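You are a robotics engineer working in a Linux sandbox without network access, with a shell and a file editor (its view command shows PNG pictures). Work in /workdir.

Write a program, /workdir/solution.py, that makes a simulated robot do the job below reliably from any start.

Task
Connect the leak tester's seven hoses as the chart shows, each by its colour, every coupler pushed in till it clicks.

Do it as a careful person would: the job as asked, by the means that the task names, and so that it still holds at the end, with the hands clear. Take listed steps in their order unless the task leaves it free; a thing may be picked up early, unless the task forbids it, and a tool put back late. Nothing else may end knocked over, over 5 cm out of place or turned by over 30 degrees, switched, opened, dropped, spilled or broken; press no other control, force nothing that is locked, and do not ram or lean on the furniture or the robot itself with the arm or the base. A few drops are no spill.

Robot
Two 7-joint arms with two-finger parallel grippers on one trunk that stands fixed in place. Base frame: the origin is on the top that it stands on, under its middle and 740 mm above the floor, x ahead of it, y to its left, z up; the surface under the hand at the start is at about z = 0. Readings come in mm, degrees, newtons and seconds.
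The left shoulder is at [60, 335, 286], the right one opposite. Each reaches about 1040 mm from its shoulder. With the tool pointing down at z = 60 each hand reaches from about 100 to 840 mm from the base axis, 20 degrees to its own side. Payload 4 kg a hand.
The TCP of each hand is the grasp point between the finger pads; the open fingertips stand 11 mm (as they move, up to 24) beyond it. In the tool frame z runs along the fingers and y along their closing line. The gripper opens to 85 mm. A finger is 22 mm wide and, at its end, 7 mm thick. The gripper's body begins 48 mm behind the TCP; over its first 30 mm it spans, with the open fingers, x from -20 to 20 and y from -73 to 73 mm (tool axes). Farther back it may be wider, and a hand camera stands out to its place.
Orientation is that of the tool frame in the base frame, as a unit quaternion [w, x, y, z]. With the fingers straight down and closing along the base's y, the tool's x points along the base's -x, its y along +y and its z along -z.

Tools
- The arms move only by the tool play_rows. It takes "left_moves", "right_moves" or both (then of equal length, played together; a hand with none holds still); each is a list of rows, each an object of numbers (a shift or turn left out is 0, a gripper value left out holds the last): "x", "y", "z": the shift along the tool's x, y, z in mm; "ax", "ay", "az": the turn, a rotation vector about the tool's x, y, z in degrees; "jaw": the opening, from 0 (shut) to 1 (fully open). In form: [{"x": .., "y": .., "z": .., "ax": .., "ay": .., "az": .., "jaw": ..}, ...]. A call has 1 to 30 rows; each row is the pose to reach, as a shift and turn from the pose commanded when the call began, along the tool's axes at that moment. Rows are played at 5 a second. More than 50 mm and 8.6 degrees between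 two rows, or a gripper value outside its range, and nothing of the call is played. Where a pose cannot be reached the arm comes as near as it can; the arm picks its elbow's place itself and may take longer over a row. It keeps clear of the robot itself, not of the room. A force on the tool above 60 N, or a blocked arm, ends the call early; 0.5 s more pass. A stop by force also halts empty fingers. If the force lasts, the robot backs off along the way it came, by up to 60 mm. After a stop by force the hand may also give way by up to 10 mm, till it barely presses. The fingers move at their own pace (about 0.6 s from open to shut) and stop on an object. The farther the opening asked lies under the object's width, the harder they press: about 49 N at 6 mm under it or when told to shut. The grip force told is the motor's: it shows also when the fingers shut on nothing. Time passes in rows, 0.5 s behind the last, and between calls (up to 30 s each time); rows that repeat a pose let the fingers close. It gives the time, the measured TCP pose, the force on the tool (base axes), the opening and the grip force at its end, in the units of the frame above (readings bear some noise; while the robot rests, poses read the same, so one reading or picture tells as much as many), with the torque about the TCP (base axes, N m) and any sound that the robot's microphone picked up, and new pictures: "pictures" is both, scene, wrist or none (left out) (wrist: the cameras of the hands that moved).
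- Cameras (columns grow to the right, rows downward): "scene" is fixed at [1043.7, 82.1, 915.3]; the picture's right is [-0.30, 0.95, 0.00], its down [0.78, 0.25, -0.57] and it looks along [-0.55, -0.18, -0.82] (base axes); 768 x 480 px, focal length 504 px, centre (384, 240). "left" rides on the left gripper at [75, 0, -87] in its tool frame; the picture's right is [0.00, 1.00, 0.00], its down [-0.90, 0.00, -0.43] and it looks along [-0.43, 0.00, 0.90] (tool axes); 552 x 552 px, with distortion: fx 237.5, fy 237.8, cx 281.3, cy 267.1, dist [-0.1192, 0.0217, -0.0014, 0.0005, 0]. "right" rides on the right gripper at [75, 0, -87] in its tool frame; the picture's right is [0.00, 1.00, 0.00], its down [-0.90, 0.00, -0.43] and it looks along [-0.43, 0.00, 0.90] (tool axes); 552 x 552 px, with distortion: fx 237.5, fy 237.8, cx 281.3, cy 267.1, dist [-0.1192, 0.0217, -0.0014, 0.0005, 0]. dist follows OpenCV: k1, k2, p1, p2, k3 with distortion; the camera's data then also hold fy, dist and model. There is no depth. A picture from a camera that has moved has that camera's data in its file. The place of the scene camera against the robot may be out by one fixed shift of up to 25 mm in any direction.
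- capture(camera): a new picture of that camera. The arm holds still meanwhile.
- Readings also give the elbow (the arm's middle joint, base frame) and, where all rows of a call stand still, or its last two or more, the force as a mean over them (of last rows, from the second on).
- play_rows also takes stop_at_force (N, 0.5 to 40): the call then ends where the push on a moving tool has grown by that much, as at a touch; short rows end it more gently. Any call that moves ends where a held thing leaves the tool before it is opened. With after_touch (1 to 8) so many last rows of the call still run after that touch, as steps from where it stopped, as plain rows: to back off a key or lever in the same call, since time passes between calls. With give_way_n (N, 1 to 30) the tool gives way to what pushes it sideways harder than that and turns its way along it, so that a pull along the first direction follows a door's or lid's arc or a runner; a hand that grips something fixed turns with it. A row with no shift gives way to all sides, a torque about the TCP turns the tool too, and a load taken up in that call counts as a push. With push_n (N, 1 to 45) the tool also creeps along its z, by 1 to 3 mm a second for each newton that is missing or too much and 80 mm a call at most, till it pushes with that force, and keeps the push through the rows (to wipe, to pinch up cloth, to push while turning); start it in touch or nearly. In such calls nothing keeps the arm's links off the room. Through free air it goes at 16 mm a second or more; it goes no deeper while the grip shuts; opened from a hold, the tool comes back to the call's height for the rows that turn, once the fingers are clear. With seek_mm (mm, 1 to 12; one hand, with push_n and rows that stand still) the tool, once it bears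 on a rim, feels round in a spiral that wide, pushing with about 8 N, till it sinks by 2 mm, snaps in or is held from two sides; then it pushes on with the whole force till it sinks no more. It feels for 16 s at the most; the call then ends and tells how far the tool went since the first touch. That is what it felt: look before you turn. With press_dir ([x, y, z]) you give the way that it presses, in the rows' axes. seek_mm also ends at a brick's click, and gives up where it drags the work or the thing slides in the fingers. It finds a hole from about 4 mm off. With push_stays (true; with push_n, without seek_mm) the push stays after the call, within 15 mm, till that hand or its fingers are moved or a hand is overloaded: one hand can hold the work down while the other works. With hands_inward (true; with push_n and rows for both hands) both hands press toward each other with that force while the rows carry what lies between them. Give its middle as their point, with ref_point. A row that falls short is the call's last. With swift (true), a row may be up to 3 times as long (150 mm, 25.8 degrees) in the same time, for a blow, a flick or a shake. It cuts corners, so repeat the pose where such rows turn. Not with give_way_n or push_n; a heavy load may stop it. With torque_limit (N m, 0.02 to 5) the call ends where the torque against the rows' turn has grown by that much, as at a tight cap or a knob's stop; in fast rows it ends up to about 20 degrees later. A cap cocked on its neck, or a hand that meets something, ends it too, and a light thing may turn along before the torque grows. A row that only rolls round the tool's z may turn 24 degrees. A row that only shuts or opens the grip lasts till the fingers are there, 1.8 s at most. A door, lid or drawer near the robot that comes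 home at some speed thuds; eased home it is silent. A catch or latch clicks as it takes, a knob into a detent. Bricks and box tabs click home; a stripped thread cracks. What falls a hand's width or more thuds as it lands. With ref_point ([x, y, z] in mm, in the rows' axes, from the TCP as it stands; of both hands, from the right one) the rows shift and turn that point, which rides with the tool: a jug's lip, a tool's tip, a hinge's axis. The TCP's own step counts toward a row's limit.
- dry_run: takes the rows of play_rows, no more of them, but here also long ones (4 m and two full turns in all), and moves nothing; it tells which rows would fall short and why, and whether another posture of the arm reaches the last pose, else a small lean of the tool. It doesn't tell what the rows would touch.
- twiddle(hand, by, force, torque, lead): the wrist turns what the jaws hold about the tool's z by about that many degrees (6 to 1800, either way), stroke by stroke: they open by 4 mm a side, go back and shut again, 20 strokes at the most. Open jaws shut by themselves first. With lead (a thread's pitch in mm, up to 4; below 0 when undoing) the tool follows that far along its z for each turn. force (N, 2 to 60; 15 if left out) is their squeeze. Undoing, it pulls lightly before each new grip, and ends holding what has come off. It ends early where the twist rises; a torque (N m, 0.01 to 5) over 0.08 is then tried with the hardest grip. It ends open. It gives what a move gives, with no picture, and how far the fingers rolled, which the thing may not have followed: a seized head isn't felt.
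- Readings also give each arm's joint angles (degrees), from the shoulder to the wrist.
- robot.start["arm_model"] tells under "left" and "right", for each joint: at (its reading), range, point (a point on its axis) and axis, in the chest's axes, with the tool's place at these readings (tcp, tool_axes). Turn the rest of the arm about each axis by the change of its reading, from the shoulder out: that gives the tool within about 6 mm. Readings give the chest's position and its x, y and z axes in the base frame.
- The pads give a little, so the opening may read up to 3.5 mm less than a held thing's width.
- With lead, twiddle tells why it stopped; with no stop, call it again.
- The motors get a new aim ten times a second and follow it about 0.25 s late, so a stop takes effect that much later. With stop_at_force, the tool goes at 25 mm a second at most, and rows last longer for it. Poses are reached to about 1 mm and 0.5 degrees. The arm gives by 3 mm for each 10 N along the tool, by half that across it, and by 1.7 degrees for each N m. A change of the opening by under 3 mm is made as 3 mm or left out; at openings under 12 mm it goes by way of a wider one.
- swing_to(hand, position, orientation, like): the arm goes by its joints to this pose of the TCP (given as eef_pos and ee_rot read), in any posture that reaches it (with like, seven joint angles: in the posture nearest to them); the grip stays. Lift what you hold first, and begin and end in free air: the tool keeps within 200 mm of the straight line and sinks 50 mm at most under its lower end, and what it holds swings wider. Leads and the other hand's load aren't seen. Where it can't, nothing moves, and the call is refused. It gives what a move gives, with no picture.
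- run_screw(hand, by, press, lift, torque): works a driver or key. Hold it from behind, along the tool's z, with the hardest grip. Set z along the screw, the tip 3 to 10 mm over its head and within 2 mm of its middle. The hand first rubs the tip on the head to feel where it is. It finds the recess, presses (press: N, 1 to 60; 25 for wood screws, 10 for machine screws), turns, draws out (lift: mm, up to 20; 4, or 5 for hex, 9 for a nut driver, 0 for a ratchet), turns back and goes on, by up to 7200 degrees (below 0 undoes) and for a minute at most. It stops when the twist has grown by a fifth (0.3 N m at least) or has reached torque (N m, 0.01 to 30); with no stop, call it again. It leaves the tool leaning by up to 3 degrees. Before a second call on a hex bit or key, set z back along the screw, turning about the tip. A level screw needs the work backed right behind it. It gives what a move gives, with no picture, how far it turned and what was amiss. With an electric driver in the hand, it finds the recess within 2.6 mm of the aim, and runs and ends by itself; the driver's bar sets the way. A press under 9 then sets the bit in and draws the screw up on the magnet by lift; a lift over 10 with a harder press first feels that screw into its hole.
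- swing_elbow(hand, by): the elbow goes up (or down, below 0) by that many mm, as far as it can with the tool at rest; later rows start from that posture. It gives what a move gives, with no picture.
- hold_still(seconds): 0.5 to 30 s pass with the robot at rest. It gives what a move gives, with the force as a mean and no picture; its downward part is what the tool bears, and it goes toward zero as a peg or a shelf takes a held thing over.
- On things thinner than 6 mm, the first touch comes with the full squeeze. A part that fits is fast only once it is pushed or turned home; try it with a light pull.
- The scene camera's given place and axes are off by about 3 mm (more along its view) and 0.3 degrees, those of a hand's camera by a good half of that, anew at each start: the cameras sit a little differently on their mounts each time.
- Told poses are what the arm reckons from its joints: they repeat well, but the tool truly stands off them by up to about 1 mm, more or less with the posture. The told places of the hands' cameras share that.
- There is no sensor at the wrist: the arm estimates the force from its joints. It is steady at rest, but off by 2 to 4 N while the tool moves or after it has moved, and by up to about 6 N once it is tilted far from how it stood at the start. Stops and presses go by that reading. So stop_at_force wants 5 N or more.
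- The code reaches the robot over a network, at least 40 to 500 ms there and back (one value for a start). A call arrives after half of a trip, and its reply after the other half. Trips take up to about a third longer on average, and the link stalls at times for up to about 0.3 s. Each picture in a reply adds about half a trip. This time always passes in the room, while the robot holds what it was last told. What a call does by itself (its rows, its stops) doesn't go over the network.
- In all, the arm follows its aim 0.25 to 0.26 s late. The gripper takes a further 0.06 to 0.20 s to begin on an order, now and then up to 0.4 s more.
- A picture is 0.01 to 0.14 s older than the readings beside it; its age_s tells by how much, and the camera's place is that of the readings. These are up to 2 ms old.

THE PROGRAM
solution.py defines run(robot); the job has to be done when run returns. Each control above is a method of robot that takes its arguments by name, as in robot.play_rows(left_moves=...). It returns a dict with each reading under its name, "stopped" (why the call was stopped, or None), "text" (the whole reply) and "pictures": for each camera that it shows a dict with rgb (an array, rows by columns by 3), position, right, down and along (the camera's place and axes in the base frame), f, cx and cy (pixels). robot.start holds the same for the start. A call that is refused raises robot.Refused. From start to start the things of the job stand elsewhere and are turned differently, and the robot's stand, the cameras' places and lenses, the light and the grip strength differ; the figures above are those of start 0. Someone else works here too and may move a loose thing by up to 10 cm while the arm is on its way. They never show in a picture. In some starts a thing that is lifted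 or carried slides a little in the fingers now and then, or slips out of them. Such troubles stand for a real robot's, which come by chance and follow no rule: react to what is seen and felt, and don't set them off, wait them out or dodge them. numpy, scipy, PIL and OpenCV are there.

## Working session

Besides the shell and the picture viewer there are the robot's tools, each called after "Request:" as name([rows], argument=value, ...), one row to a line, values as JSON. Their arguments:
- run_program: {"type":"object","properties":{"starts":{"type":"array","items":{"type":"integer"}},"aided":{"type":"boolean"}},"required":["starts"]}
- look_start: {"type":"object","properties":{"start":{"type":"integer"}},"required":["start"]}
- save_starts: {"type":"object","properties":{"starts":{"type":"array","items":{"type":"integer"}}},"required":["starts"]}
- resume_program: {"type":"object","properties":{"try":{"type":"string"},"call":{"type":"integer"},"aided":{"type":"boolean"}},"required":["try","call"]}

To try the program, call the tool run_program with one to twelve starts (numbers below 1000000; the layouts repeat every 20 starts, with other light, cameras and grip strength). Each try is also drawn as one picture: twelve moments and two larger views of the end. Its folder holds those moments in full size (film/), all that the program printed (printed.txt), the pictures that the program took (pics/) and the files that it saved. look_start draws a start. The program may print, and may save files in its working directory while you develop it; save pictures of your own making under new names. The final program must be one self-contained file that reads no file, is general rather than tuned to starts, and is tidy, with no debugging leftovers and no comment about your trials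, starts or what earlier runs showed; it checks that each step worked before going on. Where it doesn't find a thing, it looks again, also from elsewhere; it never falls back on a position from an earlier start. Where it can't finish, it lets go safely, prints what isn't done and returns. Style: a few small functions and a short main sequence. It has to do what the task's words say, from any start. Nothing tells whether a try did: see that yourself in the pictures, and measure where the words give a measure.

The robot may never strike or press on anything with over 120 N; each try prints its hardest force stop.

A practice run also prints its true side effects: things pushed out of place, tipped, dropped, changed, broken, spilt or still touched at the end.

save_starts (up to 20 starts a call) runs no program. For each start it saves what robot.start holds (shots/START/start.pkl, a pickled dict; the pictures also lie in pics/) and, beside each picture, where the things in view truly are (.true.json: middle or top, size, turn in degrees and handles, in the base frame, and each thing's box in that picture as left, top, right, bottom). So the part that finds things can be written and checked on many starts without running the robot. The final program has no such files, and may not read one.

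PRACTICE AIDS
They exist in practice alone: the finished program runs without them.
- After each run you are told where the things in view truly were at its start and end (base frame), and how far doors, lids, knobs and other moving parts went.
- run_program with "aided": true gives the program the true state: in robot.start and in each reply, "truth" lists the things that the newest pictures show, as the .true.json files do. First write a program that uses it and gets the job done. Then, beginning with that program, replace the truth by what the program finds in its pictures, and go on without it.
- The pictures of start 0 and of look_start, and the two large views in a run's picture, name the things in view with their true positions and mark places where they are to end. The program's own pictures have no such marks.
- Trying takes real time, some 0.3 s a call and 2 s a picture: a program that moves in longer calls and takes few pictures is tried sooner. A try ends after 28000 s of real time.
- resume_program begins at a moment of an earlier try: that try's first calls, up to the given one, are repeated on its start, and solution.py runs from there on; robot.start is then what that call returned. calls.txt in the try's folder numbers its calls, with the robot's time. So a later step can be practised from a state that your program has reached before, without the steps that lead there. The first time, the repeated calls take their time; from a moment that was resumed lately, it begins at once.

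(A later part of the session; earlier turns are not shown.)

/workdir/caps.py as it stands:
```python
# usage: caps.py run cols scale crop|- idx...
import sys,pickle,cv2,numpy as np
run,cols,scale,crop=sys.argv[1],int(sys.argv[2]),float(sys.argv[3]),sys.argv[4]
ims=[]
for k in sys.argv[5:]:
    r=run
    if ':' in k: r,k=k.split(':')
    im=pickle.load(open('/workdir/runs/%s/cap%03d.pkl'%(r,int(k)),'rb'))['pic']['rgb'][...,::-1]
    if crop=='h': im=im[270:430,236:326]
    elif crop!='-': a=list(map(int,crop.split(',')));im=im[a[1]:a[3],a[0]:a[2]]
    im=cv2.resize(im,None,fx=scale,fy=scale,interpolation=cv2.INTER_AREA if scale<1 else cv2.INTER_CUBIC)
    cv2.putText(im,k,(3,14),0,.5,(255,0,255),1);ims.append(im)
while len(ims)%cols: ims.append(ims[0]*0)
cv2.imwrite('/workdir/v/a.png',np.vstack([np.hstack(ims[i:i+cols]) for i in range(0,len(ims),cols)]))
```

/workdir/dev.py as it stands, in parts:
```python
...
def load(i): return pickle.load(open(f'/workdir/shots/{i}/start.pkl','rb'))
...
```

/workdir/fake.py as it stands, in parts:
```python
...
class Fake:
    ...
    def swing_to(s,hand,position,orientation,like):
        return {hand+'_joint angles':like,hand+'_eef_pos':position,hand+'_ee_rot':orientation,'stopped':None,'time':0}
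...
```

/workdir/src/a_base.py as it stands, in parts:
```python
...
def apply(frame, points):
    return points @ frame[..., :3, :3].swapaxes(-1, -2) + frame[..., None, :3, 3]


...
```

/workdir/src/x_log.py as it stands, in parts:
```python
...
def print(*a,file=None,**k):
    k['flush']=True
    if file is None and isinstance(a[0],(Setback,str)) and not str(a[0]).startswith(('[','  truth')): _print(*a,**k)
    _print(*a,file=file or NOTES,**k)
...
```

```bash
cd /workdir; cat src/x_exp.py | head -50; sed -n '318,338p' runs/012_start1/log.txt | cut -c1-200; sed -n '320,330p' runs/012_start1/calls.txt; sed -n '170,190p' runs/012_start1/log.txt | cut -c1-170
```

```text
OFFS=[(0,0),(3,0),(0,3.5),(-3,-2),(0,0),(0,-4)]
def state(arm,frame,hold):
    e=inv(frame)@arm.pose()@inv(hold)
    return 'depth %.1f'%(NOSE-e[0,3]),e[1:3,3],Rotation.from_matrix(e[:3,:3]).as_rotvec(degrees=True),'F',force_in(arm),'T',(arm.read('wrist_torque')@arm.cell.bench[:3,:3]*10).round(1),[l for l in arm.cell.reading['text'].split('\n') if not l.startswith(('left_','right_','time','chest','right j','left j'))]
def plug(arm, frame, hold):
    clicks=arm.cell.clicks
    y,z=OFFS.pop(0)
    arm.swing(frame @ pose((NOSE + 6, y, z)) @ hold)
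    note('start',y,z,*state(arm,frame,hold))
    t=arm.cell.reading['time']
    arm.play([{}]*2,push_n=10,seek_mm=5,press_dir=(-hold[0,:3]).tolist())
    note('seek',round(arm.cell.reading['time']-t,1),*state(arm,frame,hold))
    line=pose((arm.pose()@inv(hold))[:3,3],frame[:3,:3])
    arm.swing(line@hold)
    note('sync',*state(arm,frame,hold))
    for k in range(12):
        force=arm.read('contact_force')@frame[:3,0]
        at=(inv(line)@arm.pose()@inv(hold))[0,3]
        goal=line@shift(X,at-np.clip((52-force)/4,0,5))@hold
        ok=arm.slide(arm.aim@inv(arm.pose())@goal)
        note('press',k,'cmd',(inv(line)@arm.aim@inv(hold))[:3,3],*state(arm,frame,hold))
        if arm.cell.clicks>clicks or not ok: break
    at=(inv(line)@arm.pose()@inv(hold))[0,3]
    arm.slide(line@shift(X,at+1)@hold)
    note('relax',*state(arm,frame,hold), sorted(k for k in arm.cell.reading if not k.startswith(('left','right'))) if len(OFFS)==5 else '')
    if arm.cell.clicks==clicks:
        arm.slide(frame @ pose((NOSE + 6, 0, 0)) @ hold,5)
        note('out',*state(arm,frame,hold))
        raise Setback('no click')
def run(robot):
    cell = Cell(robot)
    views = {name: View(picture) for name, picture in robot.start["pictures"].items()}
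    cell.bench = find_bench(views.values())[0]
    cell.bench = find_bench([views["left"], views["right"]], cell.bench)[0]
    vacant, setbacks = {colour: list(ports) for colour, ports in CHART.items() if colour in('black','green','orange')}, dict.fromkeys(CHART, 0)
    for _ in range(8):
        if not vacant or not OFFS:
            break
        try:
            connect_next(cell, vacant, setbacks)
        except Setback as setback:
            print(setback)
    print("not connected:", vacant)
318 play_ r 523.1 [ 95.  212.2  26.5] [ 20  38   1 117 -18  31 -46] [1.6 1.3 0. ] 15.6  []
319 play_ r 524.7 [ 94.9 211.7 106.6] [ 22  28   4 114 -15  44 -50] [ 0.5  2.3 -0.1] 15.6  []
320 swing r 526.2 [ 61.5 278.4 103.4] [ 27  33   0 105 -14  46 -62] [ 2.3  0.7 -1.3] 15.6  []
321 swing r 527.4 [ 62.1 278.3  68.8] [ 29  36   3 106 -18  42 -58] [4.9 1.2 2.1] 15.6  []
322 captu r 527.4 [ 62.1 278.3  68.8] [ 29  36   3 106 -18  42 -58] [4.9 1.2 2.1] 15.6  
323 swing r 529.0 [ 52.9 272.5  75. ] [ 30  35   3 108 -18  42 -58] [2.3 0.6 0.3] 15.6  []
324 play_ r 531.3 [ 43.8 272.6  75.2] [ 32  35   4 109 -18  41 -60] [ 8.6  2.5 -0.2] 15.6  []
325 swing r 532.3 [ 47.8 272.1  67.3] [ 30  36   3 108 -18  40 -59] [2.3 1.3 0. ] 15.6  []
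326 play_ r 534.0 [ 40.8 272.3  68. ] [ 32  36   4 109 -18  40 -60] [ 8.8 -0.7  1.6] 15.6  []
327 play_ r 535.0 [ 39.9 272.   67.5] [ 32  36   3 109 -18  40 -60] [13.4 -1.5 -0.4] 15.6  []
328 play_ r 535.9 [ 37.5 272.   67.7] [ 32  35   3 109 -18  39 -60] [16.4 -0.7  0. ] 15.6  []
329 play_ r 536.8 [ 37.  271.8  68. ] [ 33  35   4 109 -18  39 -61] [22.1 -2.1 -0.2] 15.6  []
330 play_ r 537.8 [ 36.9 272.5  67.8] [ 33  35   4 109 -18  40 -60] [27.  -0.1 -3. ] 15.6  []
331 play_ r 538.7 [ 36.  271.9  67.6] [ 32  35   3 109 -18  40 -60] [31.8 -1.6 -1.5] 15.6  []
332 play_ r 539.7 [ 35.8 272.2  67.7] [ 33  36   4 109 -18  40 -61] [37.1 -2.1 -1.2] 15.6  []
333 play_ r 540.6 [ 34.3 271.8  67.8] [ 33  35   3 110 -18  39 -61] [40.9 -2.3 -2.7] 15.6  []
334 play_ r 541.6 [ 28.8 272.1  67.5] [ 33  35   3 109 -18  39 -61] [38.  -0.6 -2.9] 15.6  ['heard: snap']
335 swing r 542.6 [ 28.7 272.1  67.7] [ 33  35   3 110 -18  39 -61] [ 2.8 -0.3 -0.8] 15.6  []
336 play_ r 543.9 [ 28.7 272.1  67.6] [ 33  35   3 110 -18  39 -61] [ 2.5  0.  -0.5] 30.0  []
337 play_ r 545.3 [ 39.7 271.8 128.9] [ 33  29   5 106 -16  49 -63] [3.7 1.1 0.1] 30.0  []
338 play_ r 546.6 [ 39.2 272.5 129.5] [ 33  29   5 106 -16  49 -63] [3.4 1.7 0.5] 60.0  []
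320 526.2 s swing_to
321 527.4 s swing_to
322 527.6 s capture
323 529.0 s swing_to
324 531.3 s play_rows
325 532.3 s swing_to
326 534.0 s play_rows
327 535.0 s play_rows
328 535.9 s play_rows
329 536.8 s play_rows
330 537.8 s play_rows
170 play_ r 300.6 [131.1 458.3  47.7] [ 22  58  -8  63  -4  61 -78] [2.  1.  0.7] 30.0  []
171 play_ r 302.3 [126.8 459.3  25.4] [ 23  60  -7  63  -4  59 -78] [2.3 1.5 0.6] 30.0  []
172 play_ r 303.4 [127.  459.3  25.7] [ 23  60  -7  63  -4  59 -78] [2.3 1.6 0.6] 15.6  []
173 play_ r 305.0 [126.8 459.  106.1] [ 23  54  -7  60  -5  68 -80] [ 0.9 -0.6 -0.9] 15.6  []
174 swing r 307.5 [ 62.1 378.7 102.7] [ 29  38   0  95 -19  42 -60] [ 1.6 -1.8  0.3] 15.6  []
175 swing r 308.6 [ 62.7 378.8  66.7] [ 29  41   1  97 -22  37 -55] [ 0.1  0.3 -0.5] 15.6  []
176 captu r 308.6 [ 62.7 378.8  66.7] [ 29  41   1  97 -22  37 -55] [ 0.1  0.3 -0.5] 15.6  
177 swing r 310.1 [ 52.9 373.   73.7] [ 30  40   1  98 -22  37 -56] [ 2.8  0.1 -0.7] 15.6  []
178 play_ r 312.4 [ 41.9 372.4  73.6] [ 32  39   2 100 -22  36 -58] [9.3 1.6 0.3] 15.6  []
179 swing r 313.6 [ 45.9 372.8  66. ] [ 31  40   1  99 -23  36 -57] [0.8 2.5 0.2] 15.6  []
180 play_ r 315.3 [ 39.2 372.7  66.9] [ 32  40   1 100 -23  35 -58] [8.9 3.1 0.1] 15.6  []
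181 play_ r 316.2 [ 38.8 373.5  67.2] [ 32  40   2  99 -22  35 -58] [12.9  2.5 -0.1] 15.6  []
182 play_ r 317.1 [ 36.1 373.4  66.6] [ 32  40   1  99 -22  35 -58] [16.6  1.5 -1.6] 15.6  []
183 play_ r 318.1 [ 36.  373.1  66.7] [ 33  40   2 100 -22  35 -58] [21.1  0.8 -0.8] 15.6  []
184 play_ r 319.0 [ 35.3 373.   66.7] [ 32  40   1 100 -23  35 -58] [24.3  0.8  0.9] 15.6  []
185 play_ r 319.9 [ 34.5 373.   66.8] [ 33  40   1 100 -23  35 -58] [28.4 -1.2  0.2] 15.6  []
186 play_ r 320.9 [ 34.2 373.2  67. ] [ 33  40   2 100 -22  35 -58] [32.  -1.5  0.1] 15.6  []
187 play_ r 321.8 [ 34.2 373.   66.7] [ 32  40   1 100 -23  35 -58] [37.8 -1.9  0.2] 15.6  []
188 play_ r 322.7 [ 29.1 373.3  66.8] [ 33  40   1 100 -22  35 -58] [35.4 -1.8 -0.4] 15.6  ['heard: snap']
189 swing r 323.7 [ 29.1 373.2  66.7] [ 33  40   1 100 -23  35 -58] [3.6 0.6 1.6] 15.6  []
190 play_ r 324.9 [ 29.  373.1  66.6] [ 33  40   1 100 -23  34 -58] [2.8 0.6 0.7] 30.0  []
```

```bash
cd /workdir; cp solution.py old/solution_v2.py; cat > solution.py <<'E'
import numpy as np
from scipy.spatial.transform import Rotation
np.set_printoptions(precision=2,suppress=True,linewidth=200)
def P(r):
    return np.array(r['right_eef_pos']),Rotation.from_quat(np.roll(r['right_ee_rot'],-1))
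def run(robot):
    r=robot.start;p0,R0=P(r)
    def show(n,r):
        p,R=P(r);M=R0.inv()
        print(n,M.apply(p-p0),(M*R).as_rotvec(degrees=True),'F',M.apply(r['right_contact_force']).round(),'T',M.apply(r['right_wrist_torque']),[l[:50] for l in r['text'].split('\n') if l.startswith(('heard','stopped'))])
        return 'snap' in r['text']
    show('start',r)
    for ax,seq in (('az',(1,1,1,-3,-1,-1,-1,3)),('ay',(2,2,-4,-2,-2,4)),('ax',(6,-12,12,-6))):
        for a in seq:
            r=robot.play_rows(right_moves=[{ax:a}]*3,ref_point=[-12,0,12])
            if show((ax,a),r): return
E
```

```text
(no output)
```

Request:
resume_program(try="012_start1", call=184)

```text
start 1: the program crashed; ended at 339 s after 16 calls; force stops 0; side effects: lt orange hose a is still touched; picture: runs/013_start1/film.png
truly, at the start (base frame, mm): blue hose middle [377.0, -346.0, 3.0]; blue coupler middle [273.0, -340.0, 8.0], turned 72.0 degrees; blue coupler middle [292.0, -291.0, 8.0], turned 72.0 degrees; white hose middle [471.0, -326.0, 5.0]; white coupler middle [387.0, -271.0, 8.0], turned 43.0 degrees; white coupler middle [416.0, -239.0, 9.0], turned 46.0 degrees; black hose middle [434.0, -235.0, 4.0]; black coupler middle [343.0, -188.0, 8.0], turned 47.0 degrees; black coupler middle [378.0, -149.0, 8.0], turned 48.0 degrees; green hose middle [488.0, -141.0, 4.0]; green coupler middle [432.0, -55.0, 8.0], turned 19.0 degrees; green coupler middle [481.0, -39.0, 8.0], turned 19.0 degrees; orange hose middle [659.0, -59.0, 3.0]; orange coupler middle [578.0, 4.0, 8.0], turned 38.0 degrees; orange coupler middle [619.0, 35.0, 8.0], turned 38.0 degrees; yellow hose middle [746.0, 14.0, 4.0]
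truly, at the end (base frame, mm): blue hose middle [377.0, -346.0, 3.0]; blue coupler middle [273.0, -340.0, 8.0], turned 72.0 degrees; blue coupler middle [292.0, -291.0, 8.0], turned 72.0 degrees; white hose middle [471.0, -326.0, 5.0]; white coupler middle [387.0, -271.0, 8.0], turned 43.0 degrees; white coupler middle [416.0, -239.0, 9.0], turned 46.0 degrees; black hose middle [434.0, -235.0, 4.0]; black coupler middle [343.0, -188.0, 8.0], turned 47.0 degrees; black coupler middle [378.0, -149.0, 8.0], turned 48.0 degrees; green hose middle [488.0, -141.0, 4.0]; green coupler middle [432.0, -55.0, 8.0], turned 19.0 degrees; green coupler middle [481.0, -39.0, 8.0], turned 19.0 degrees; orange hose middle [553.0, -59.0, 16.0]; orange coupler middle [452.0, 9.0, 49.0], turned 44.0 degrees; orange coupler middle [618.0, 45.0, 8.0], turned -16.0 degrees; yellow hose middle [721.0, 76.0, 10.0]
start [0. 0. 0.] [0. 0. 0.] F [24. -1. -5.] T [-0.61 -0.12 -0.21] []
('az', 1) [-0.1   0.61 -0.19] [0.08 0.09 0.97] F [23.  2. -5.] T [-0.31  0.05 -0.11] []
('az', 1) [0.01 1.15 0.  ] [-0.16 -0.32  1.91] F [22.  4. -6.] T [-0.36  0.07 -0.19] []
('az', 1) [0.06 1.63 0.32] [ 0.02 -0.31  2.66] F [22.  4. -6.] T [-0.24  0.05 -0.33] []
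('az', -3) [-0.54 -0.12 -0.19] [ 0.04  0.09 -0.12] F [21.  3. -7.] T [ 0.12  0.26 -0.24] []
('az', -1) [-0.42 -0.57  0.07] [-0.   -0.23 -0.82] F [22.  3. -5.] T [-0.03  0.22 -0.29] []
('az', -1) [-0.32 -1.04 -0.17] [ 0.3   0.03 -1.74] F [24.  3. -4.] T [ 0.13  0.02 -0.21] []
('az', -1) [-0.31 -1.46 -0.1 ] [ 0.31 -0.1  -2.87] F [22.  3. -5.] T [ 0.15  0.06 -0.07] []
('az', 3) [-0.6   0.11 -0.12] [ 0.11 -0.03  0.1 ] F [23.  4. -5.] T [-0.08 -0.18 -0.12] []
('ay', 2) [-1.37  0.32 -0.84] [0.23 1.78 0.04] F [22.  3. -6.] T [-0.35 -0.02 -0.13] []
('ay', 2) [-2.47  0.21 -2.18] [ 0.03  3.72 -0.05] F [21.  3. -7.] T [-0.21 -0.1  -0.14] []
('ay', -4) [-1.21 -0.24  0.05] [-0.08  0.14 -0.16] F [20.  2. -4.] T [-0.08  0.25 -0.32] []
('ay', -2) [-0.23 -0.25  1.12] [ 0.1  -1.56 -0.19] F [21.  3. -2.] T [-0.26  0.27 -0.28] []
('ay', -2) [0.17 0.17 1.79] [ 0.29 -3.87 -0.03] F [22.  4. -4.] T [ 0.06  0.07 -0.21] []
('ay', 4) [-1.04 -0.06 -0.22] [ 0.19 -0.44  0.02] F [22.  4. -6.] T [-0.23 -0.17 -0.31] []
('ax', 6) [-1.57  2.25  0.4 ] [ 6.03 -0.25 -0.2 ] F [20.  5. -6.] T [-0.3   0.04 -0.21] []
Traceback (most recent call last):
  File "solution.py", line 15, in run
    r=robot.play_rows(right_moves=[{ax:a}]*3,ref_point=[-12,0,12])
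Refused: row 1 steps farther than a row can; nothing moved
```

```bash
cd /workdir; ls runs | tail -3; sed -n '336,352p' runs/012_start4/log.txt | cut -c1-170; python - <<'E'
import pickle,numpy as np
print(repr(pickle.load(open('runs/012_start4/cap337.pkl','rb'))['bench'][:3,0]))
print(repr(pickle.load(open('runs/012_start10/cap085.pkl','rb'))['bench'][:3,0]))
E
sed -n '84,100p' runs/012_start10/log.txt | cut -c1-170
```

```text
012_start3
012_start4
013_start1
335 swing r 571.6 [ 62.4 543.8 101.7] [ 27  51  -9  71 -10  42 -68] [-0.2 -3.3 -0.3] 15.6  []
336 swing r 572.8 [ 62.7 544.3  66.9] [ 27  54  -9  72 -11  38 -67] [ 0.6 -1.6  0.1] 15.6  []
337 captu r 572.8 [ 62.7 544.3  66.9] [ 27  54  -9  72 -11  38 -67] [ 0.6 -1.6  0.1] 15.6  
338 swing r 574.5 [ 53.  543.   73.3] [ 28  53  -9  73 -11  38 -68] [ 0.5 -0.6 -1.5] 15.6  []
339 play_ r 576.8 [ 45.2 543.2  73.7] [ 30  52  -8  74 -11  37 -69] [ 9.8 -1.7 -0.4] 15.6  []
340 swing r 577.9 [ 49.8 543.2  65.9] [ 28  54  -9  73 -11  37 -68] [ 0.3 -0.1  0.7] 15.6  []
341 play_ r 579.6 [ 42.6 542.4  65.8] [ 30  53  -8  74 -11  36 -69] [ 7.8 -4.  -1.1] 15.6  []
342 play_ r 580.5 [ 41.6 542.7  65.6] [ 29  53  -9  74 -11  36 -69] [11.5 -1.2 -0.4] 15.6  []
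343 play_ r 581.5 [ 39.7 542.9  65.6] [ 30  53  -9  74 -11  36 -69] [11.4 -2.7  0.9] 15.6  []
344 play_ r 582.5 [ 39.4 542.5  65.4] [ 30  53  -9  74 -11  36 -69] [14.6 -1.2 -1.2] 15.6  []
345 play_ r 583.4 [ 39.  542.7  65.8] [ 30  53  -8  74 -11  36 -69] [17.6  0.  -2.2] 15.6  []
346 play_ r 584.4 [ 38.5 542.5  65.8] [ 30  53  -8  74 -11  36 -69] [21.4 -0.5 -1.5] 15.6  []
347 play_ r 585.4 [ 38.1 542.7  65.9] [ 30  53  -8  74 -11  37 -69] [24.9  0.3 -1.7] 15.6  []
348 play_ r 586.3 [ 37.9 542.2  65.8] [ 30  53  -9  75 -11  35 -69] [27.3 -1.1 -1.3] 15.6  []
349 play_ r 587.2 [ 37.3 542.4  65.5] [ 30  53  -9  74 -11  36 -69] [31.1  0.  -1.6] 15.6  []
350 swing r 588.2 [ 37.3 542.2  65.5] [ 30  53  -8  74 -12  36 -69] [ 1.2 -1.3 -0.1] 15.6  []
351 play_ r 589.4 [ 37.3 542.4  65.6] [ 30  53  -9  74 -12  36 -69] [ 0.9 -0.9  0.2] 30.0  []
array([ 0.70957074, -0.70463421,  0.        ])
array([ 0.70710678, -0.70710678,  0.        ])
84 swing l 123.9 [ 55.5 600.4  67.8] [ 36  54  32  73 -26  58  42] [ 0.8 -2.1 -1. ] 15.1  []
85 captu l 123.9 [ 55.5 600.4  67.8] [ 36  54  32  73 -26  58  42] [ 0.8 -2.1 -1. ] 15.1  
86 swing l 125.2 [ 46.6 602.7  74.2] [ 35  52  30  74 -24  58  42] [ 1.2 -3.  -1.2] 15.1  []
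87 play_ l 127.3 [ 34.4 602.3  75.4] [ 35  50  29  79 -24  54  44] [11.6 -0.6 -3.7] 15.1  []
88 swing l 128.2 [ 38.8 603.   66.7] [ 35  52  29  76 -23  56  42] [ 1.1 -1.3  1. ] 15.1  []
89 play_ l 129.8 [ 31.9 602.2  68. ] [ 34  51  29  79 -24  54  44] [10.  -0.4 -1.2] 15.1  []
90 play_ l 130.8 [ 31.  602.3  67.7] [ 34  51  29  78 -23  54  43] [13.7  0.3 -4.2] 15.1  []
91 play_ l 131.5 [ 28.8 602.2  67.8] [ 34  51  29  79 -23  54  43] [15.   1.4 -3.3] 15.1  []
92 play_ l 132.3 [ 28.4 602.   68.1] [ 34  50  29  80 -23  53  44] [21.8  2.  -5.3] 15.1  []
93 play_ l 133.1 [ 27.9 602.   68. ] [ 34  50  29  80 -23  53  44] [26.1  1.9 -6. ] 15.1  []
94 play_ l 133.9 [ 27.3 602.3  67.8] [ 34  50  29  79 -23  54  44] [30.5  1.3 -5.8] 15.1  []
95 play_ l 134.7 [ 26.6 602.3  67.7] [ 34  50  28  80 -23  54  44] [36.   1.8 -6.8] 15.1  []
96 play_ l 135.4 [ 22.9 602.5  67.4] [ 34  50  29  80 -23  54  43] [34.6  1.6 -5. ] 15.1  ['heard: snap']
97 swing l 136.3 [ 22.9 602.3  67.4] [ 34  50  29  80 -23  54  43] [ 1.5 -2.1 -1.8] 15.1  []
98 play_ l 137.5 [ 23.  602.4  67.3] [ 34  50  29  80 -23  54  43] [ 0.5 -1.2 -1.7] 29.5  []
99 play_ l 138.7 [ 23.3 598.3 129.7] [ 35  45  30  77 -20  61  41] [-0.2 -0.9 -0.1] 29.5  []
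100 play_ l 139.8 [ 23.2 598.5 129.8] [ 35  45  30  77 -20  61  41] [-0.1 -1.1  0.1] 59.6  []
```

```bash
cd /workdir; cat > solution.py <<'E'
import numpy as np
from scipy.spatial.transform import Rotation
np.set_printoptions(precision=1,suppress=True,linewidth=200)
def run(robot):
    r=robot.start;h='right' if r['right_opening']<20 else 'left'
    P=lambda r:(np.array(r[h+'_eef_pos']),Rotation.from_quat(np.roll(r[h+'_ee_rot'],-1)))
    p0,R0=P(r);d=np.array([.7071,-.7071,0]);B=np.c_[d,np.cross([0,0,1],d),[0,0,1]]
    def show(n,r):
        p,R=P(r)
        print(n,r['time'],(p-p0)@B,(R*R0.inv()).as_rotvec(degrees=True)@B,'F',(np.array(r[h+'_contact_force'])@B).round(),[l[:90] for l in r['text'].split('\n') if not l.startswith(('left','right','time','chest','stops so'))])
    show('start',r);C=R0
    for f in (18,25,32,39,45,45,45,45):
        p,R=P(r);fix=(R0*R.inv());F=np.array(r[h+'_contact_force']);side=(F-(F@d)*d)/5
        rv=C.inv().apply(fix.as_rotvec(degrees=True));s=C.inv().apply(side)
        row=dict(zip(('x','y','z','ax','ay','az'),map(float,np.r_[s,rv])))
        r=robot.play_rows(**{h+'_moves':[row]*4},push_n=f,press_dir=C.inv().apply(-d).tolist(),ref_point=[-3,0,14]);C=fix*C
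        show(f,r)
    for k in range(3):
        s=C.inv().apply(-3*d)
        r=robot.play_rows(**{h+'_moves':[dict(zip('xyz',map(float,s)))]});show('plain',r)
    p,R=P(r)
    r=robot.swing_to(hand=h,position=p.tolist(),orientation=np.roll(R0.as_quat(),1).tolist());show('relax',r)
E
```

```text
(no output)
```

Request:
resume_program(try="012_start4", call=341)

```text
start 4: the program ran to its end; ended at 600 s after 12 calls; force stops 0; side effects: lt orange hose b is still touched; picture: runs/014_start4/film.png
truly, at the start (base frame, mm): blue hose middle [312.0, -379.0, 3.0]; blue coupler middle [232.0, -314.0, 8.0], turned 36.0 degrees; blue coupler middle [274.0, -283.0, 8.0], turned 36.0 degrees; white hose middle [393.0, -354.0, 4.0]; white coupler middle [345.0, -263.0, 8.0], turned 13.0 degrees; white coupler middle [396.0, -251.0, 8.0], turned 13.0 degrees; black hose middle [494.0, -164.0, 5.0]; black coupler middle [391.0, -151.0, 8.0], turned 69.0 degrees; black coupler middle [412.0, -106.0, 9.0], turned 69.0 degrees; green hose middle [549.0, -137.0, 5.0]; green coupler middle [474.0, -75.0, 8.0], turned 36.0 degrees; green coupler middle [504.0, -42.0, 8.0], turned 37.0 degrees; orange hose middle [631.0, -55.0, 4.0]; orange coupler middle [534.0, -20.0, 8.0], turned 56.0 degrees; orange coupler middle [564.0, 23.0, 8.0], turned 56.0 degrees; yellow hose middle [694.0, -15.0, 4.0]
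truly, at the end (base frame, mm): blue hose middle [312.0, -379.0, 3.0]; blue coupler middle [232.0, -314.0, 8.0], turned 36.0 degrees; blue coupler middle [274.0, -283.0, 8.0], turned 36.0 degrees; white hose middle [393.0, -354.0, 4.0]; white coupler middle [345.0, -263.0, 8.0], turned 13.0 degrees; white coupler middle [396.0, -251.0, 8.0], turned 13.0 degrees; black hose middle [494.0, -164.0, 5.0]; black coupler middle [391.0, -151.0, 8.0], turned 69.0 degrees; black coupler middle [412.0, -106.0, 9.0], turned 69.0 degrees; green hose middle [549.0, -137.0, 5.0]; green coupler middle [474.0, -75.0, 8.0], turned 36.0 degrees; green coupler middle [504.0, -42.0, 8.0], turned 37.0 degrees; orange hose middle [572.0, 9.0, 35.0]; orange coupler middle [449.0, 12.0, 50.0], turned 46.0 degrees; orange coupler middle [568.0, 131.0, 49.0], turned 45.0 degrees; yellow hose middle [714.0, 105.0, 19.0]
start 582.3 [0. 0. 0.] [0. 0. 0.] F [ 8. -5.  2.] []
18 583.9 [-4.7 -1.1  0.3] [ 0.1 -0.5 -0.3] F [15. -3.  3.] []
25 585.4 [-5.7 -1.6  0.4] [ 0.2 -0.9 -0.8] F [22. -1. -0.] []
32 587.0 [-10.8  -0.9   0.2] [-0.3 -0.4  0. ] F [27. -1. -1.] ['heard: snap']
39 589.0 [-11.1  -1.3   0.4] [ 0.2 -0.8 -0.6] F [ 2. -0. -1.] ['stopped in row 4 (right hand): the arm was blocked; the commanded pose is now the measured']
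45 590.5 [-11.3  -1.3   0.6] [-0.1 -1.1 -1. ] F [23. -2.  2.] []
45 592.5 [-11.7  -1.2   0.6] [ 0.1 -1.7 -1.1] F [ 1.  0. -1.] ['stopped in row 4 (right hand): the arm was blocked; the commanded pose is now the measured']
45 594.1 [-11.5  -1.2   0.3] [-0.2 -1.  -1.1] F [22. -5.  3.] []
45 596.1 [-11.9  -1.2   0.4] [ 0.  -1.8 -1.2] F [ 2. -2. -1.] ['stopped in row 4 (right hand): the arm was blocked; the commanded pose is now the measured']
plain 597.0 [-11.9  -1.3   0.4] [ 0.  -1.8 -1.2] F [ 5. -4.  0.] []
plain 598.0 [-11.9  -1.3   0.5] [ 0.1 -2.  -1.4] F [ 7. -4.  1.] []
plain 598.9 [-12.2  -1.3   0.8] [ 0.  -2.1 -1.4] F [10. -6.  2.] []
relax 600.0 [-11.4  -1.1  -0.3] [ 0.  -0.4 -0.5] F [ 2.  0. -2.] []
```

Request:
resume_program(try="012_start10", call=89)

```text
start 10: the program ran to its end; ended at 145 s after 12 calls; force stops 0; side effects: lt red hose b is still touched; picture: runs/015_start10/film.png
truly, at the start (base frame, mm): blue hose middle [304.0, -381.0, 3.0]; blue coupler middle [203.0, -360.0, 8.0], turned 64.0 degrees; blue coupler middle [226.0, -314.0, 8.0], turned 64.0 degrees; white hose middle [375.0, -253.0, 4.0]; white coupler middle [272.0, -248.0, 8.0], turned 73.0 degrees; white coupler middle [287.0, -199.0, 8.0], turned 72.0 degrees; black hose middle [427.0, -207.0, 10.0]; black coupler middle [389.0, -116.0, 8.0], turned -150.0 degrees; black coupler middle [433.0, -114.0, 9.0], turned 168.0 degrees; green hose middle [547.0, -124.0, 4.0]; green coupler middle [473.0, -52.0, 8.0], turned 31.0 degrees; green coupler middle [518.0, -25.0, 8.0], turned 31.0 degrees; orange hose middle [627.0, -9.0, 3.0]; orange coupler middle [533.0, 29.0, 8.0], turned 55.0 degrees; orange coupler middle [562.0, 72.0, 8.0], turned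 55.0 degrees; yellow hose middle [742.0, -22.0, 4.0]
truly, at the end (base frame, mm): blue hose middle [304.0, -381.0, 3.0]; blue coupler middle [203.0, -360.0, 8.0], turned 64.0 degrees; blue coupler middle [226.0, -314.0, 8.0], turned 64.0 degrees; white hose middle [375.0, -253.0, 4.0]; white coupler middle [272.0, -248.0, 8.0], turned 73.0 degrees; white coupler middle [287.0, -199.0, 8.0], turned 72.0 degrees; black hose middle [427.0, -207.0, 10.0]; black coupler middle [389.0, -116.0, 8.0], turned -150.0 degrees; black coupler middle [433.0, -114.0, 9.0], turned 168.0 degrees; green hose middle [547.0, -124.0, 4.0]; green coupler middle [473.0, -52.0, 8.0], turned 31.0 degrees; green coupler middle [518.0, -25.0, 8.0], turned 31.0 degrees; orange hose middle [627.0, -9.0, 3.0]; orange coupler middle [533.0, 29.0, 8.0], turned 55.0 degrees; orange coupler middle [562.0, 72.0, 8.0], turned 55.0 degrees; yellow hose middle [742.0, -22.0, 4.0]
start 129.8 [0. 0. 0.] [0. 0. 0.] F [10. -0. -1.] []
18 131.2 [-1.5 -0.2  0.1] [ 0.3 -0.7 -0.3] F [18.  1. -5.] []
25 132.5 [-3.3  0.  -0.3] [-0.  -0.5 -0.2] F [24.  2. -6.] []
32 133.9 [-4.  -0.3  0. ] [ 0.4 -0.6 -0.1] F [30.  3. -7.] []
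39 135.3 [-4.7 -0.1  0. ] [ 0.1 -0.6 -0.4] F [37.  3. -7.] []
45 136.7 [-4.9 -0.   0.3] [ 0.1 -1.3 -0.2] F [43. -2. -7.] []
45 138.1 [-9.1  0.3 -0.9] [-0.1  0.7  0.3] F [42. -1. -5.] ['heard: snap']
45 139.4 [-9.4  0.2 -0.8] [ 0.2 -0.3 -0.2] F [43. -2. -3.] []
45 140.8 [-9.5  0.2 -0.8] [ 0.4 -0.8 -0.1] F [45. -3. -1.] []
plain 141.7 [-9.8  0.3 -0.9] [ 0.4 -0.9  0.1] F [46. -5. -2.] []
plain 142.9 [-9.8  0.3 -0.9] [ 0.4 -1.1  0.2] F [ 2. -2.  2.] ['stopped in row 1 (left hand): the arm was blocked; the commanded pose is now the measured ']
plain 143.7 [-9.8  0.2 -0.8] [ 0.5 -1.2 -0.1] F [ 6. -0.  0.] []
relax 144.6 [-9.5  0.4 -1.3] [ 0.1 -0.2 -0.2] F [ 1. -1.  1.] []
```

```bash
cd /workdir; cat > solution.py <<'E'
import numpy as np
from scipy.spatial.transform import Rotation
np.set_printoptions(precision=1,suppress=True,linewidth=200)
def run(robot):
    r=robot.start;h='right' if r['right_opening']<20 else 'left'
    P=lambda r:(np.array(r[h+'_eef_pos']),Rotation.from_quat(np.roll(r[h+'_ee_rot'],-1)))
    p0,R0=P(r);d=np.array([.7071,-.7071,0]);B=np.c_[d,np.cross([0,0,1],d),[0,0,1]]
    def show(n,r):
        p,R=P(r)
        print(n,r['time'],(p-p0)@B,(R*R0.inv()).as_rotvec(degrees=True)@B,'F',(np.array(r[h+'_contact_force'])@B).round(),[l[:150] for l in r['text'].split('\n') if not l.startswith(('left','right','time','chest','stops so'))])
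    def relax(r):
        p,R=P(r)
        return robot.swing_to(hand=h,position=p.tolist(),orientation=np.roll(R0.as_quat(),1).tolist())
    def row(C,s,fix): return dict(zip(('x','y','z','ax','ay','az'),map(float,np.r_[C.inv().apply(s),C.inv().apply(fix)])))
    show('start',r)
    for mode in range(5):
        C=R0;tot=Rotation.identity()
        for f in (18,25,30):
            p,R=P(r);fix=(R0*R.inv());F=np.array(r[h+'_contact_force']);side=(F-(F@d)*d)/5
            r=robot.play_rows(**{h+'_moves':[row(C,side,fix.as_rotvec(degrees=True))]*4},push_n=f,press_dir=C.inv().apply(-d).tolist(),ref_point=[-3,0,14]);C=fix*C
        show(f,r)
        per=(C*R0.inv()).as_rotvec(degrees=True)/27
        print('per N',per*10)
        more=(15,15,22,35,15)[mode]
        rows=[row(C,-d*more*t,per*more*t) for t in ((.5,1,1) if mode<4 else (1,1,0,0))]
        r=robot.play_rows(**{h+'_moves':rows},ref_point=[-3,0,14],**({'stop_at_force':12},{},{'stop_at_force':18},{},{})[mode]);show(('more',more),r)
        r=relax(r);show('relax',r)
E
```

```text
(no output)
```

Request:
resume_program(try="012_start4", call=341)

```text
start 4: the program ran to its end; ended at 620 s after 25 calls; force stops 0; side effects: lt orange hose b is still touched; picture: runs/016_start4/film.png
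truly, at the start (base frame, mm): blue hose middle [312.0, -379.0, 3.0]; blue coupler middle [232.0, -314.0, 8.0], turned 36.0 degrees; blue coupler middle [274.0, -283.0, 8.0], turned 36.0 degrees; white hose middle [393.0, -354.0, 4.0]; white coupler middle [345.0, -263.0, 8.0], turned 13.0 degrees; white coupler middle [396.0, -251.0, 8.0], turned 13.0 degrees; black hose middle [494.0, -164.0, 5.0]; black coupler middle [391.0, -151.0, 8.0], turned 69.0 degrees; black coupler middle [412.0, -106.0, 9.0], turned 69.0 degrees; green hose middle [549.0, -137.0, 5.0]; green coupler middle [474.0, -75.0, 8.0], turned 36.0 degrees; green coupler middle [504.0, -42.0, 8.0], turned 37.0 degrees; orange hose middle [631.0, -55.0, 4.0]; orange coupler middle [534.0, -20.0, 8.0], turned 56.0 degrees; orange coupler middle [564.0, 23.0, 8.0], turned 56.0 degrees; yellow hose middle [694.0, -15.0, 4.0]
truly, at the end (base frame, mm): blue hose middle [312.0, -379.0, 3.0]; blue coupler middle [232.0, -314.0, 8.0], turned 36.0 degrees; blue coupler middle [274.0, -283.0, 8.0], turned 36.0 degrees; white hose middle [393.0, -354.0, 4.0]; white coupler middle [345.0, -263.0, 8.0], turned 13.0 degrees; white coupler middle [396.0, -251.0, 8.0], turned 13.0 degrees; black hose middle [494.0, -164.0, 5.0]; black coupler middle [391.0, -151.0, 8.0], turned 69.0 degrees; black coupler middle [412.0, -106.0, 9.0], turned 69.0 degrees; green hose middle [549.0, -137.0, 5.0]; green coupler middle [474.0, -75.0, 8.0], turned 36.0 degrees; green coupler middle [504.0, -42.0, 8.0], turned 37.0 degrees; orange hose middle [573.0, 9.0, 35.0]; orange coupler middle [449.0, 12.0, 50.0], turned 46.0 degrees; orange coupler middle [568.0, 131.0, 50.0], turned 45.0 degrees; yellow hose middle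 [714.0, 105.0, 19.0]
start 582.3 [0. 0. 0.] [0. 0. 0.] F [ 8. -5.  2.] []
30 587.0 [-11.   -1.1   0.3] [ 0.2 -0.7 -0.1] F [25. -2. -2.] ['heard: snap']
per N [0.2 0.3 0.4]
('more', 15) 588.6 [-11.   -1.1   0.4] [ 0.1 -0.9 -0.3] F [ 2. -0. -1.] ["stopped in row 3 (right hand): the force on the tool changed by as much as was asked; the commanded pose now lies on the row's line, as far along as t"]
relax 589.6 [-10.8  -1.1   0.2] [-0.1 -0.3 -0.1] F [ 1. -1. -1.] []
30 594.3 [-10.9  -1.3   0.2] [ 0.3 -0.4 -0.5] F [30. -1. -2.] []
per N [0.4 0.5 0.6]
('more', 15) 596.2 [-11.1  -1.2   0.3] [ 0.2 -0.5 -0.4] F [ 2. -2. -0.] ['stopped in row 3 (right hand): the arm was blocked; the commanded pose is now the measured one']
relax 597.1 [-11.   -0.9   0.2] [-0.2 -0.2  0. ] F [ 1. -0. -1.] []
30 601.8 [-11.2  -1.1   0.3] [ 0.3 -0.5 -0.2] F [29. -2.  0.] []
per N [0.3 0.4 0.5]
('more', 22) 603.7 [-11.9  -1.    0.6] [-0.2 -1.3 -0.5] F [ 2. -1.  0.] ["stopped in row 3 (right hand): the force on the tool changed by as much as was asked; the commanded pose now lies on the row's line, as far along as t"]
relax 604.8 [-11.3  -0.7   0. ] [-0.1 -0.1 -0. ] F [ 1. -2. -0.] []
30 609.6 [-11.7  -1.1   0.2] [ 0.  -0.7 -0.3] F [29. -1. -3.] []
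per N [0.4 0.4 0.6]
('more', 35) 611.4 [-12.2  -0.8   0.6] [ 0.6 -1.9  0.8] F [ 1.  0. -0.] ['stopped in row 3 (right hand): the arm was blocked; the commanded pose is now the measured one']
relax 612.4 [-11.6  -0.8  -0.1] [ 0.2 -0.4  0.2] F [ 0.  0. -2.] []
30 617.1 [-11.8  -1.2   0.2] [ 0.1 -0.8 -0.5] F [29. -1. -3.] []
per N [0.3 0.5 0.5]
('more', 15) 618.7 [-11.9  -1.1   0.2] [ 0.  -0.6 -0.5] F [29. -1. -4.] []
relax 619.7 [-11.7  -0.8   0. ] [-0.1 -0.3  0.1] F [ 1. -1. -2.] []
```

```bash
cd /workdir; python caps.py 012_start10 4 0.9 60,0,500,330 102 138 140 143 160 162 165 174 179 188 202 204
```

```text
(no output)
```

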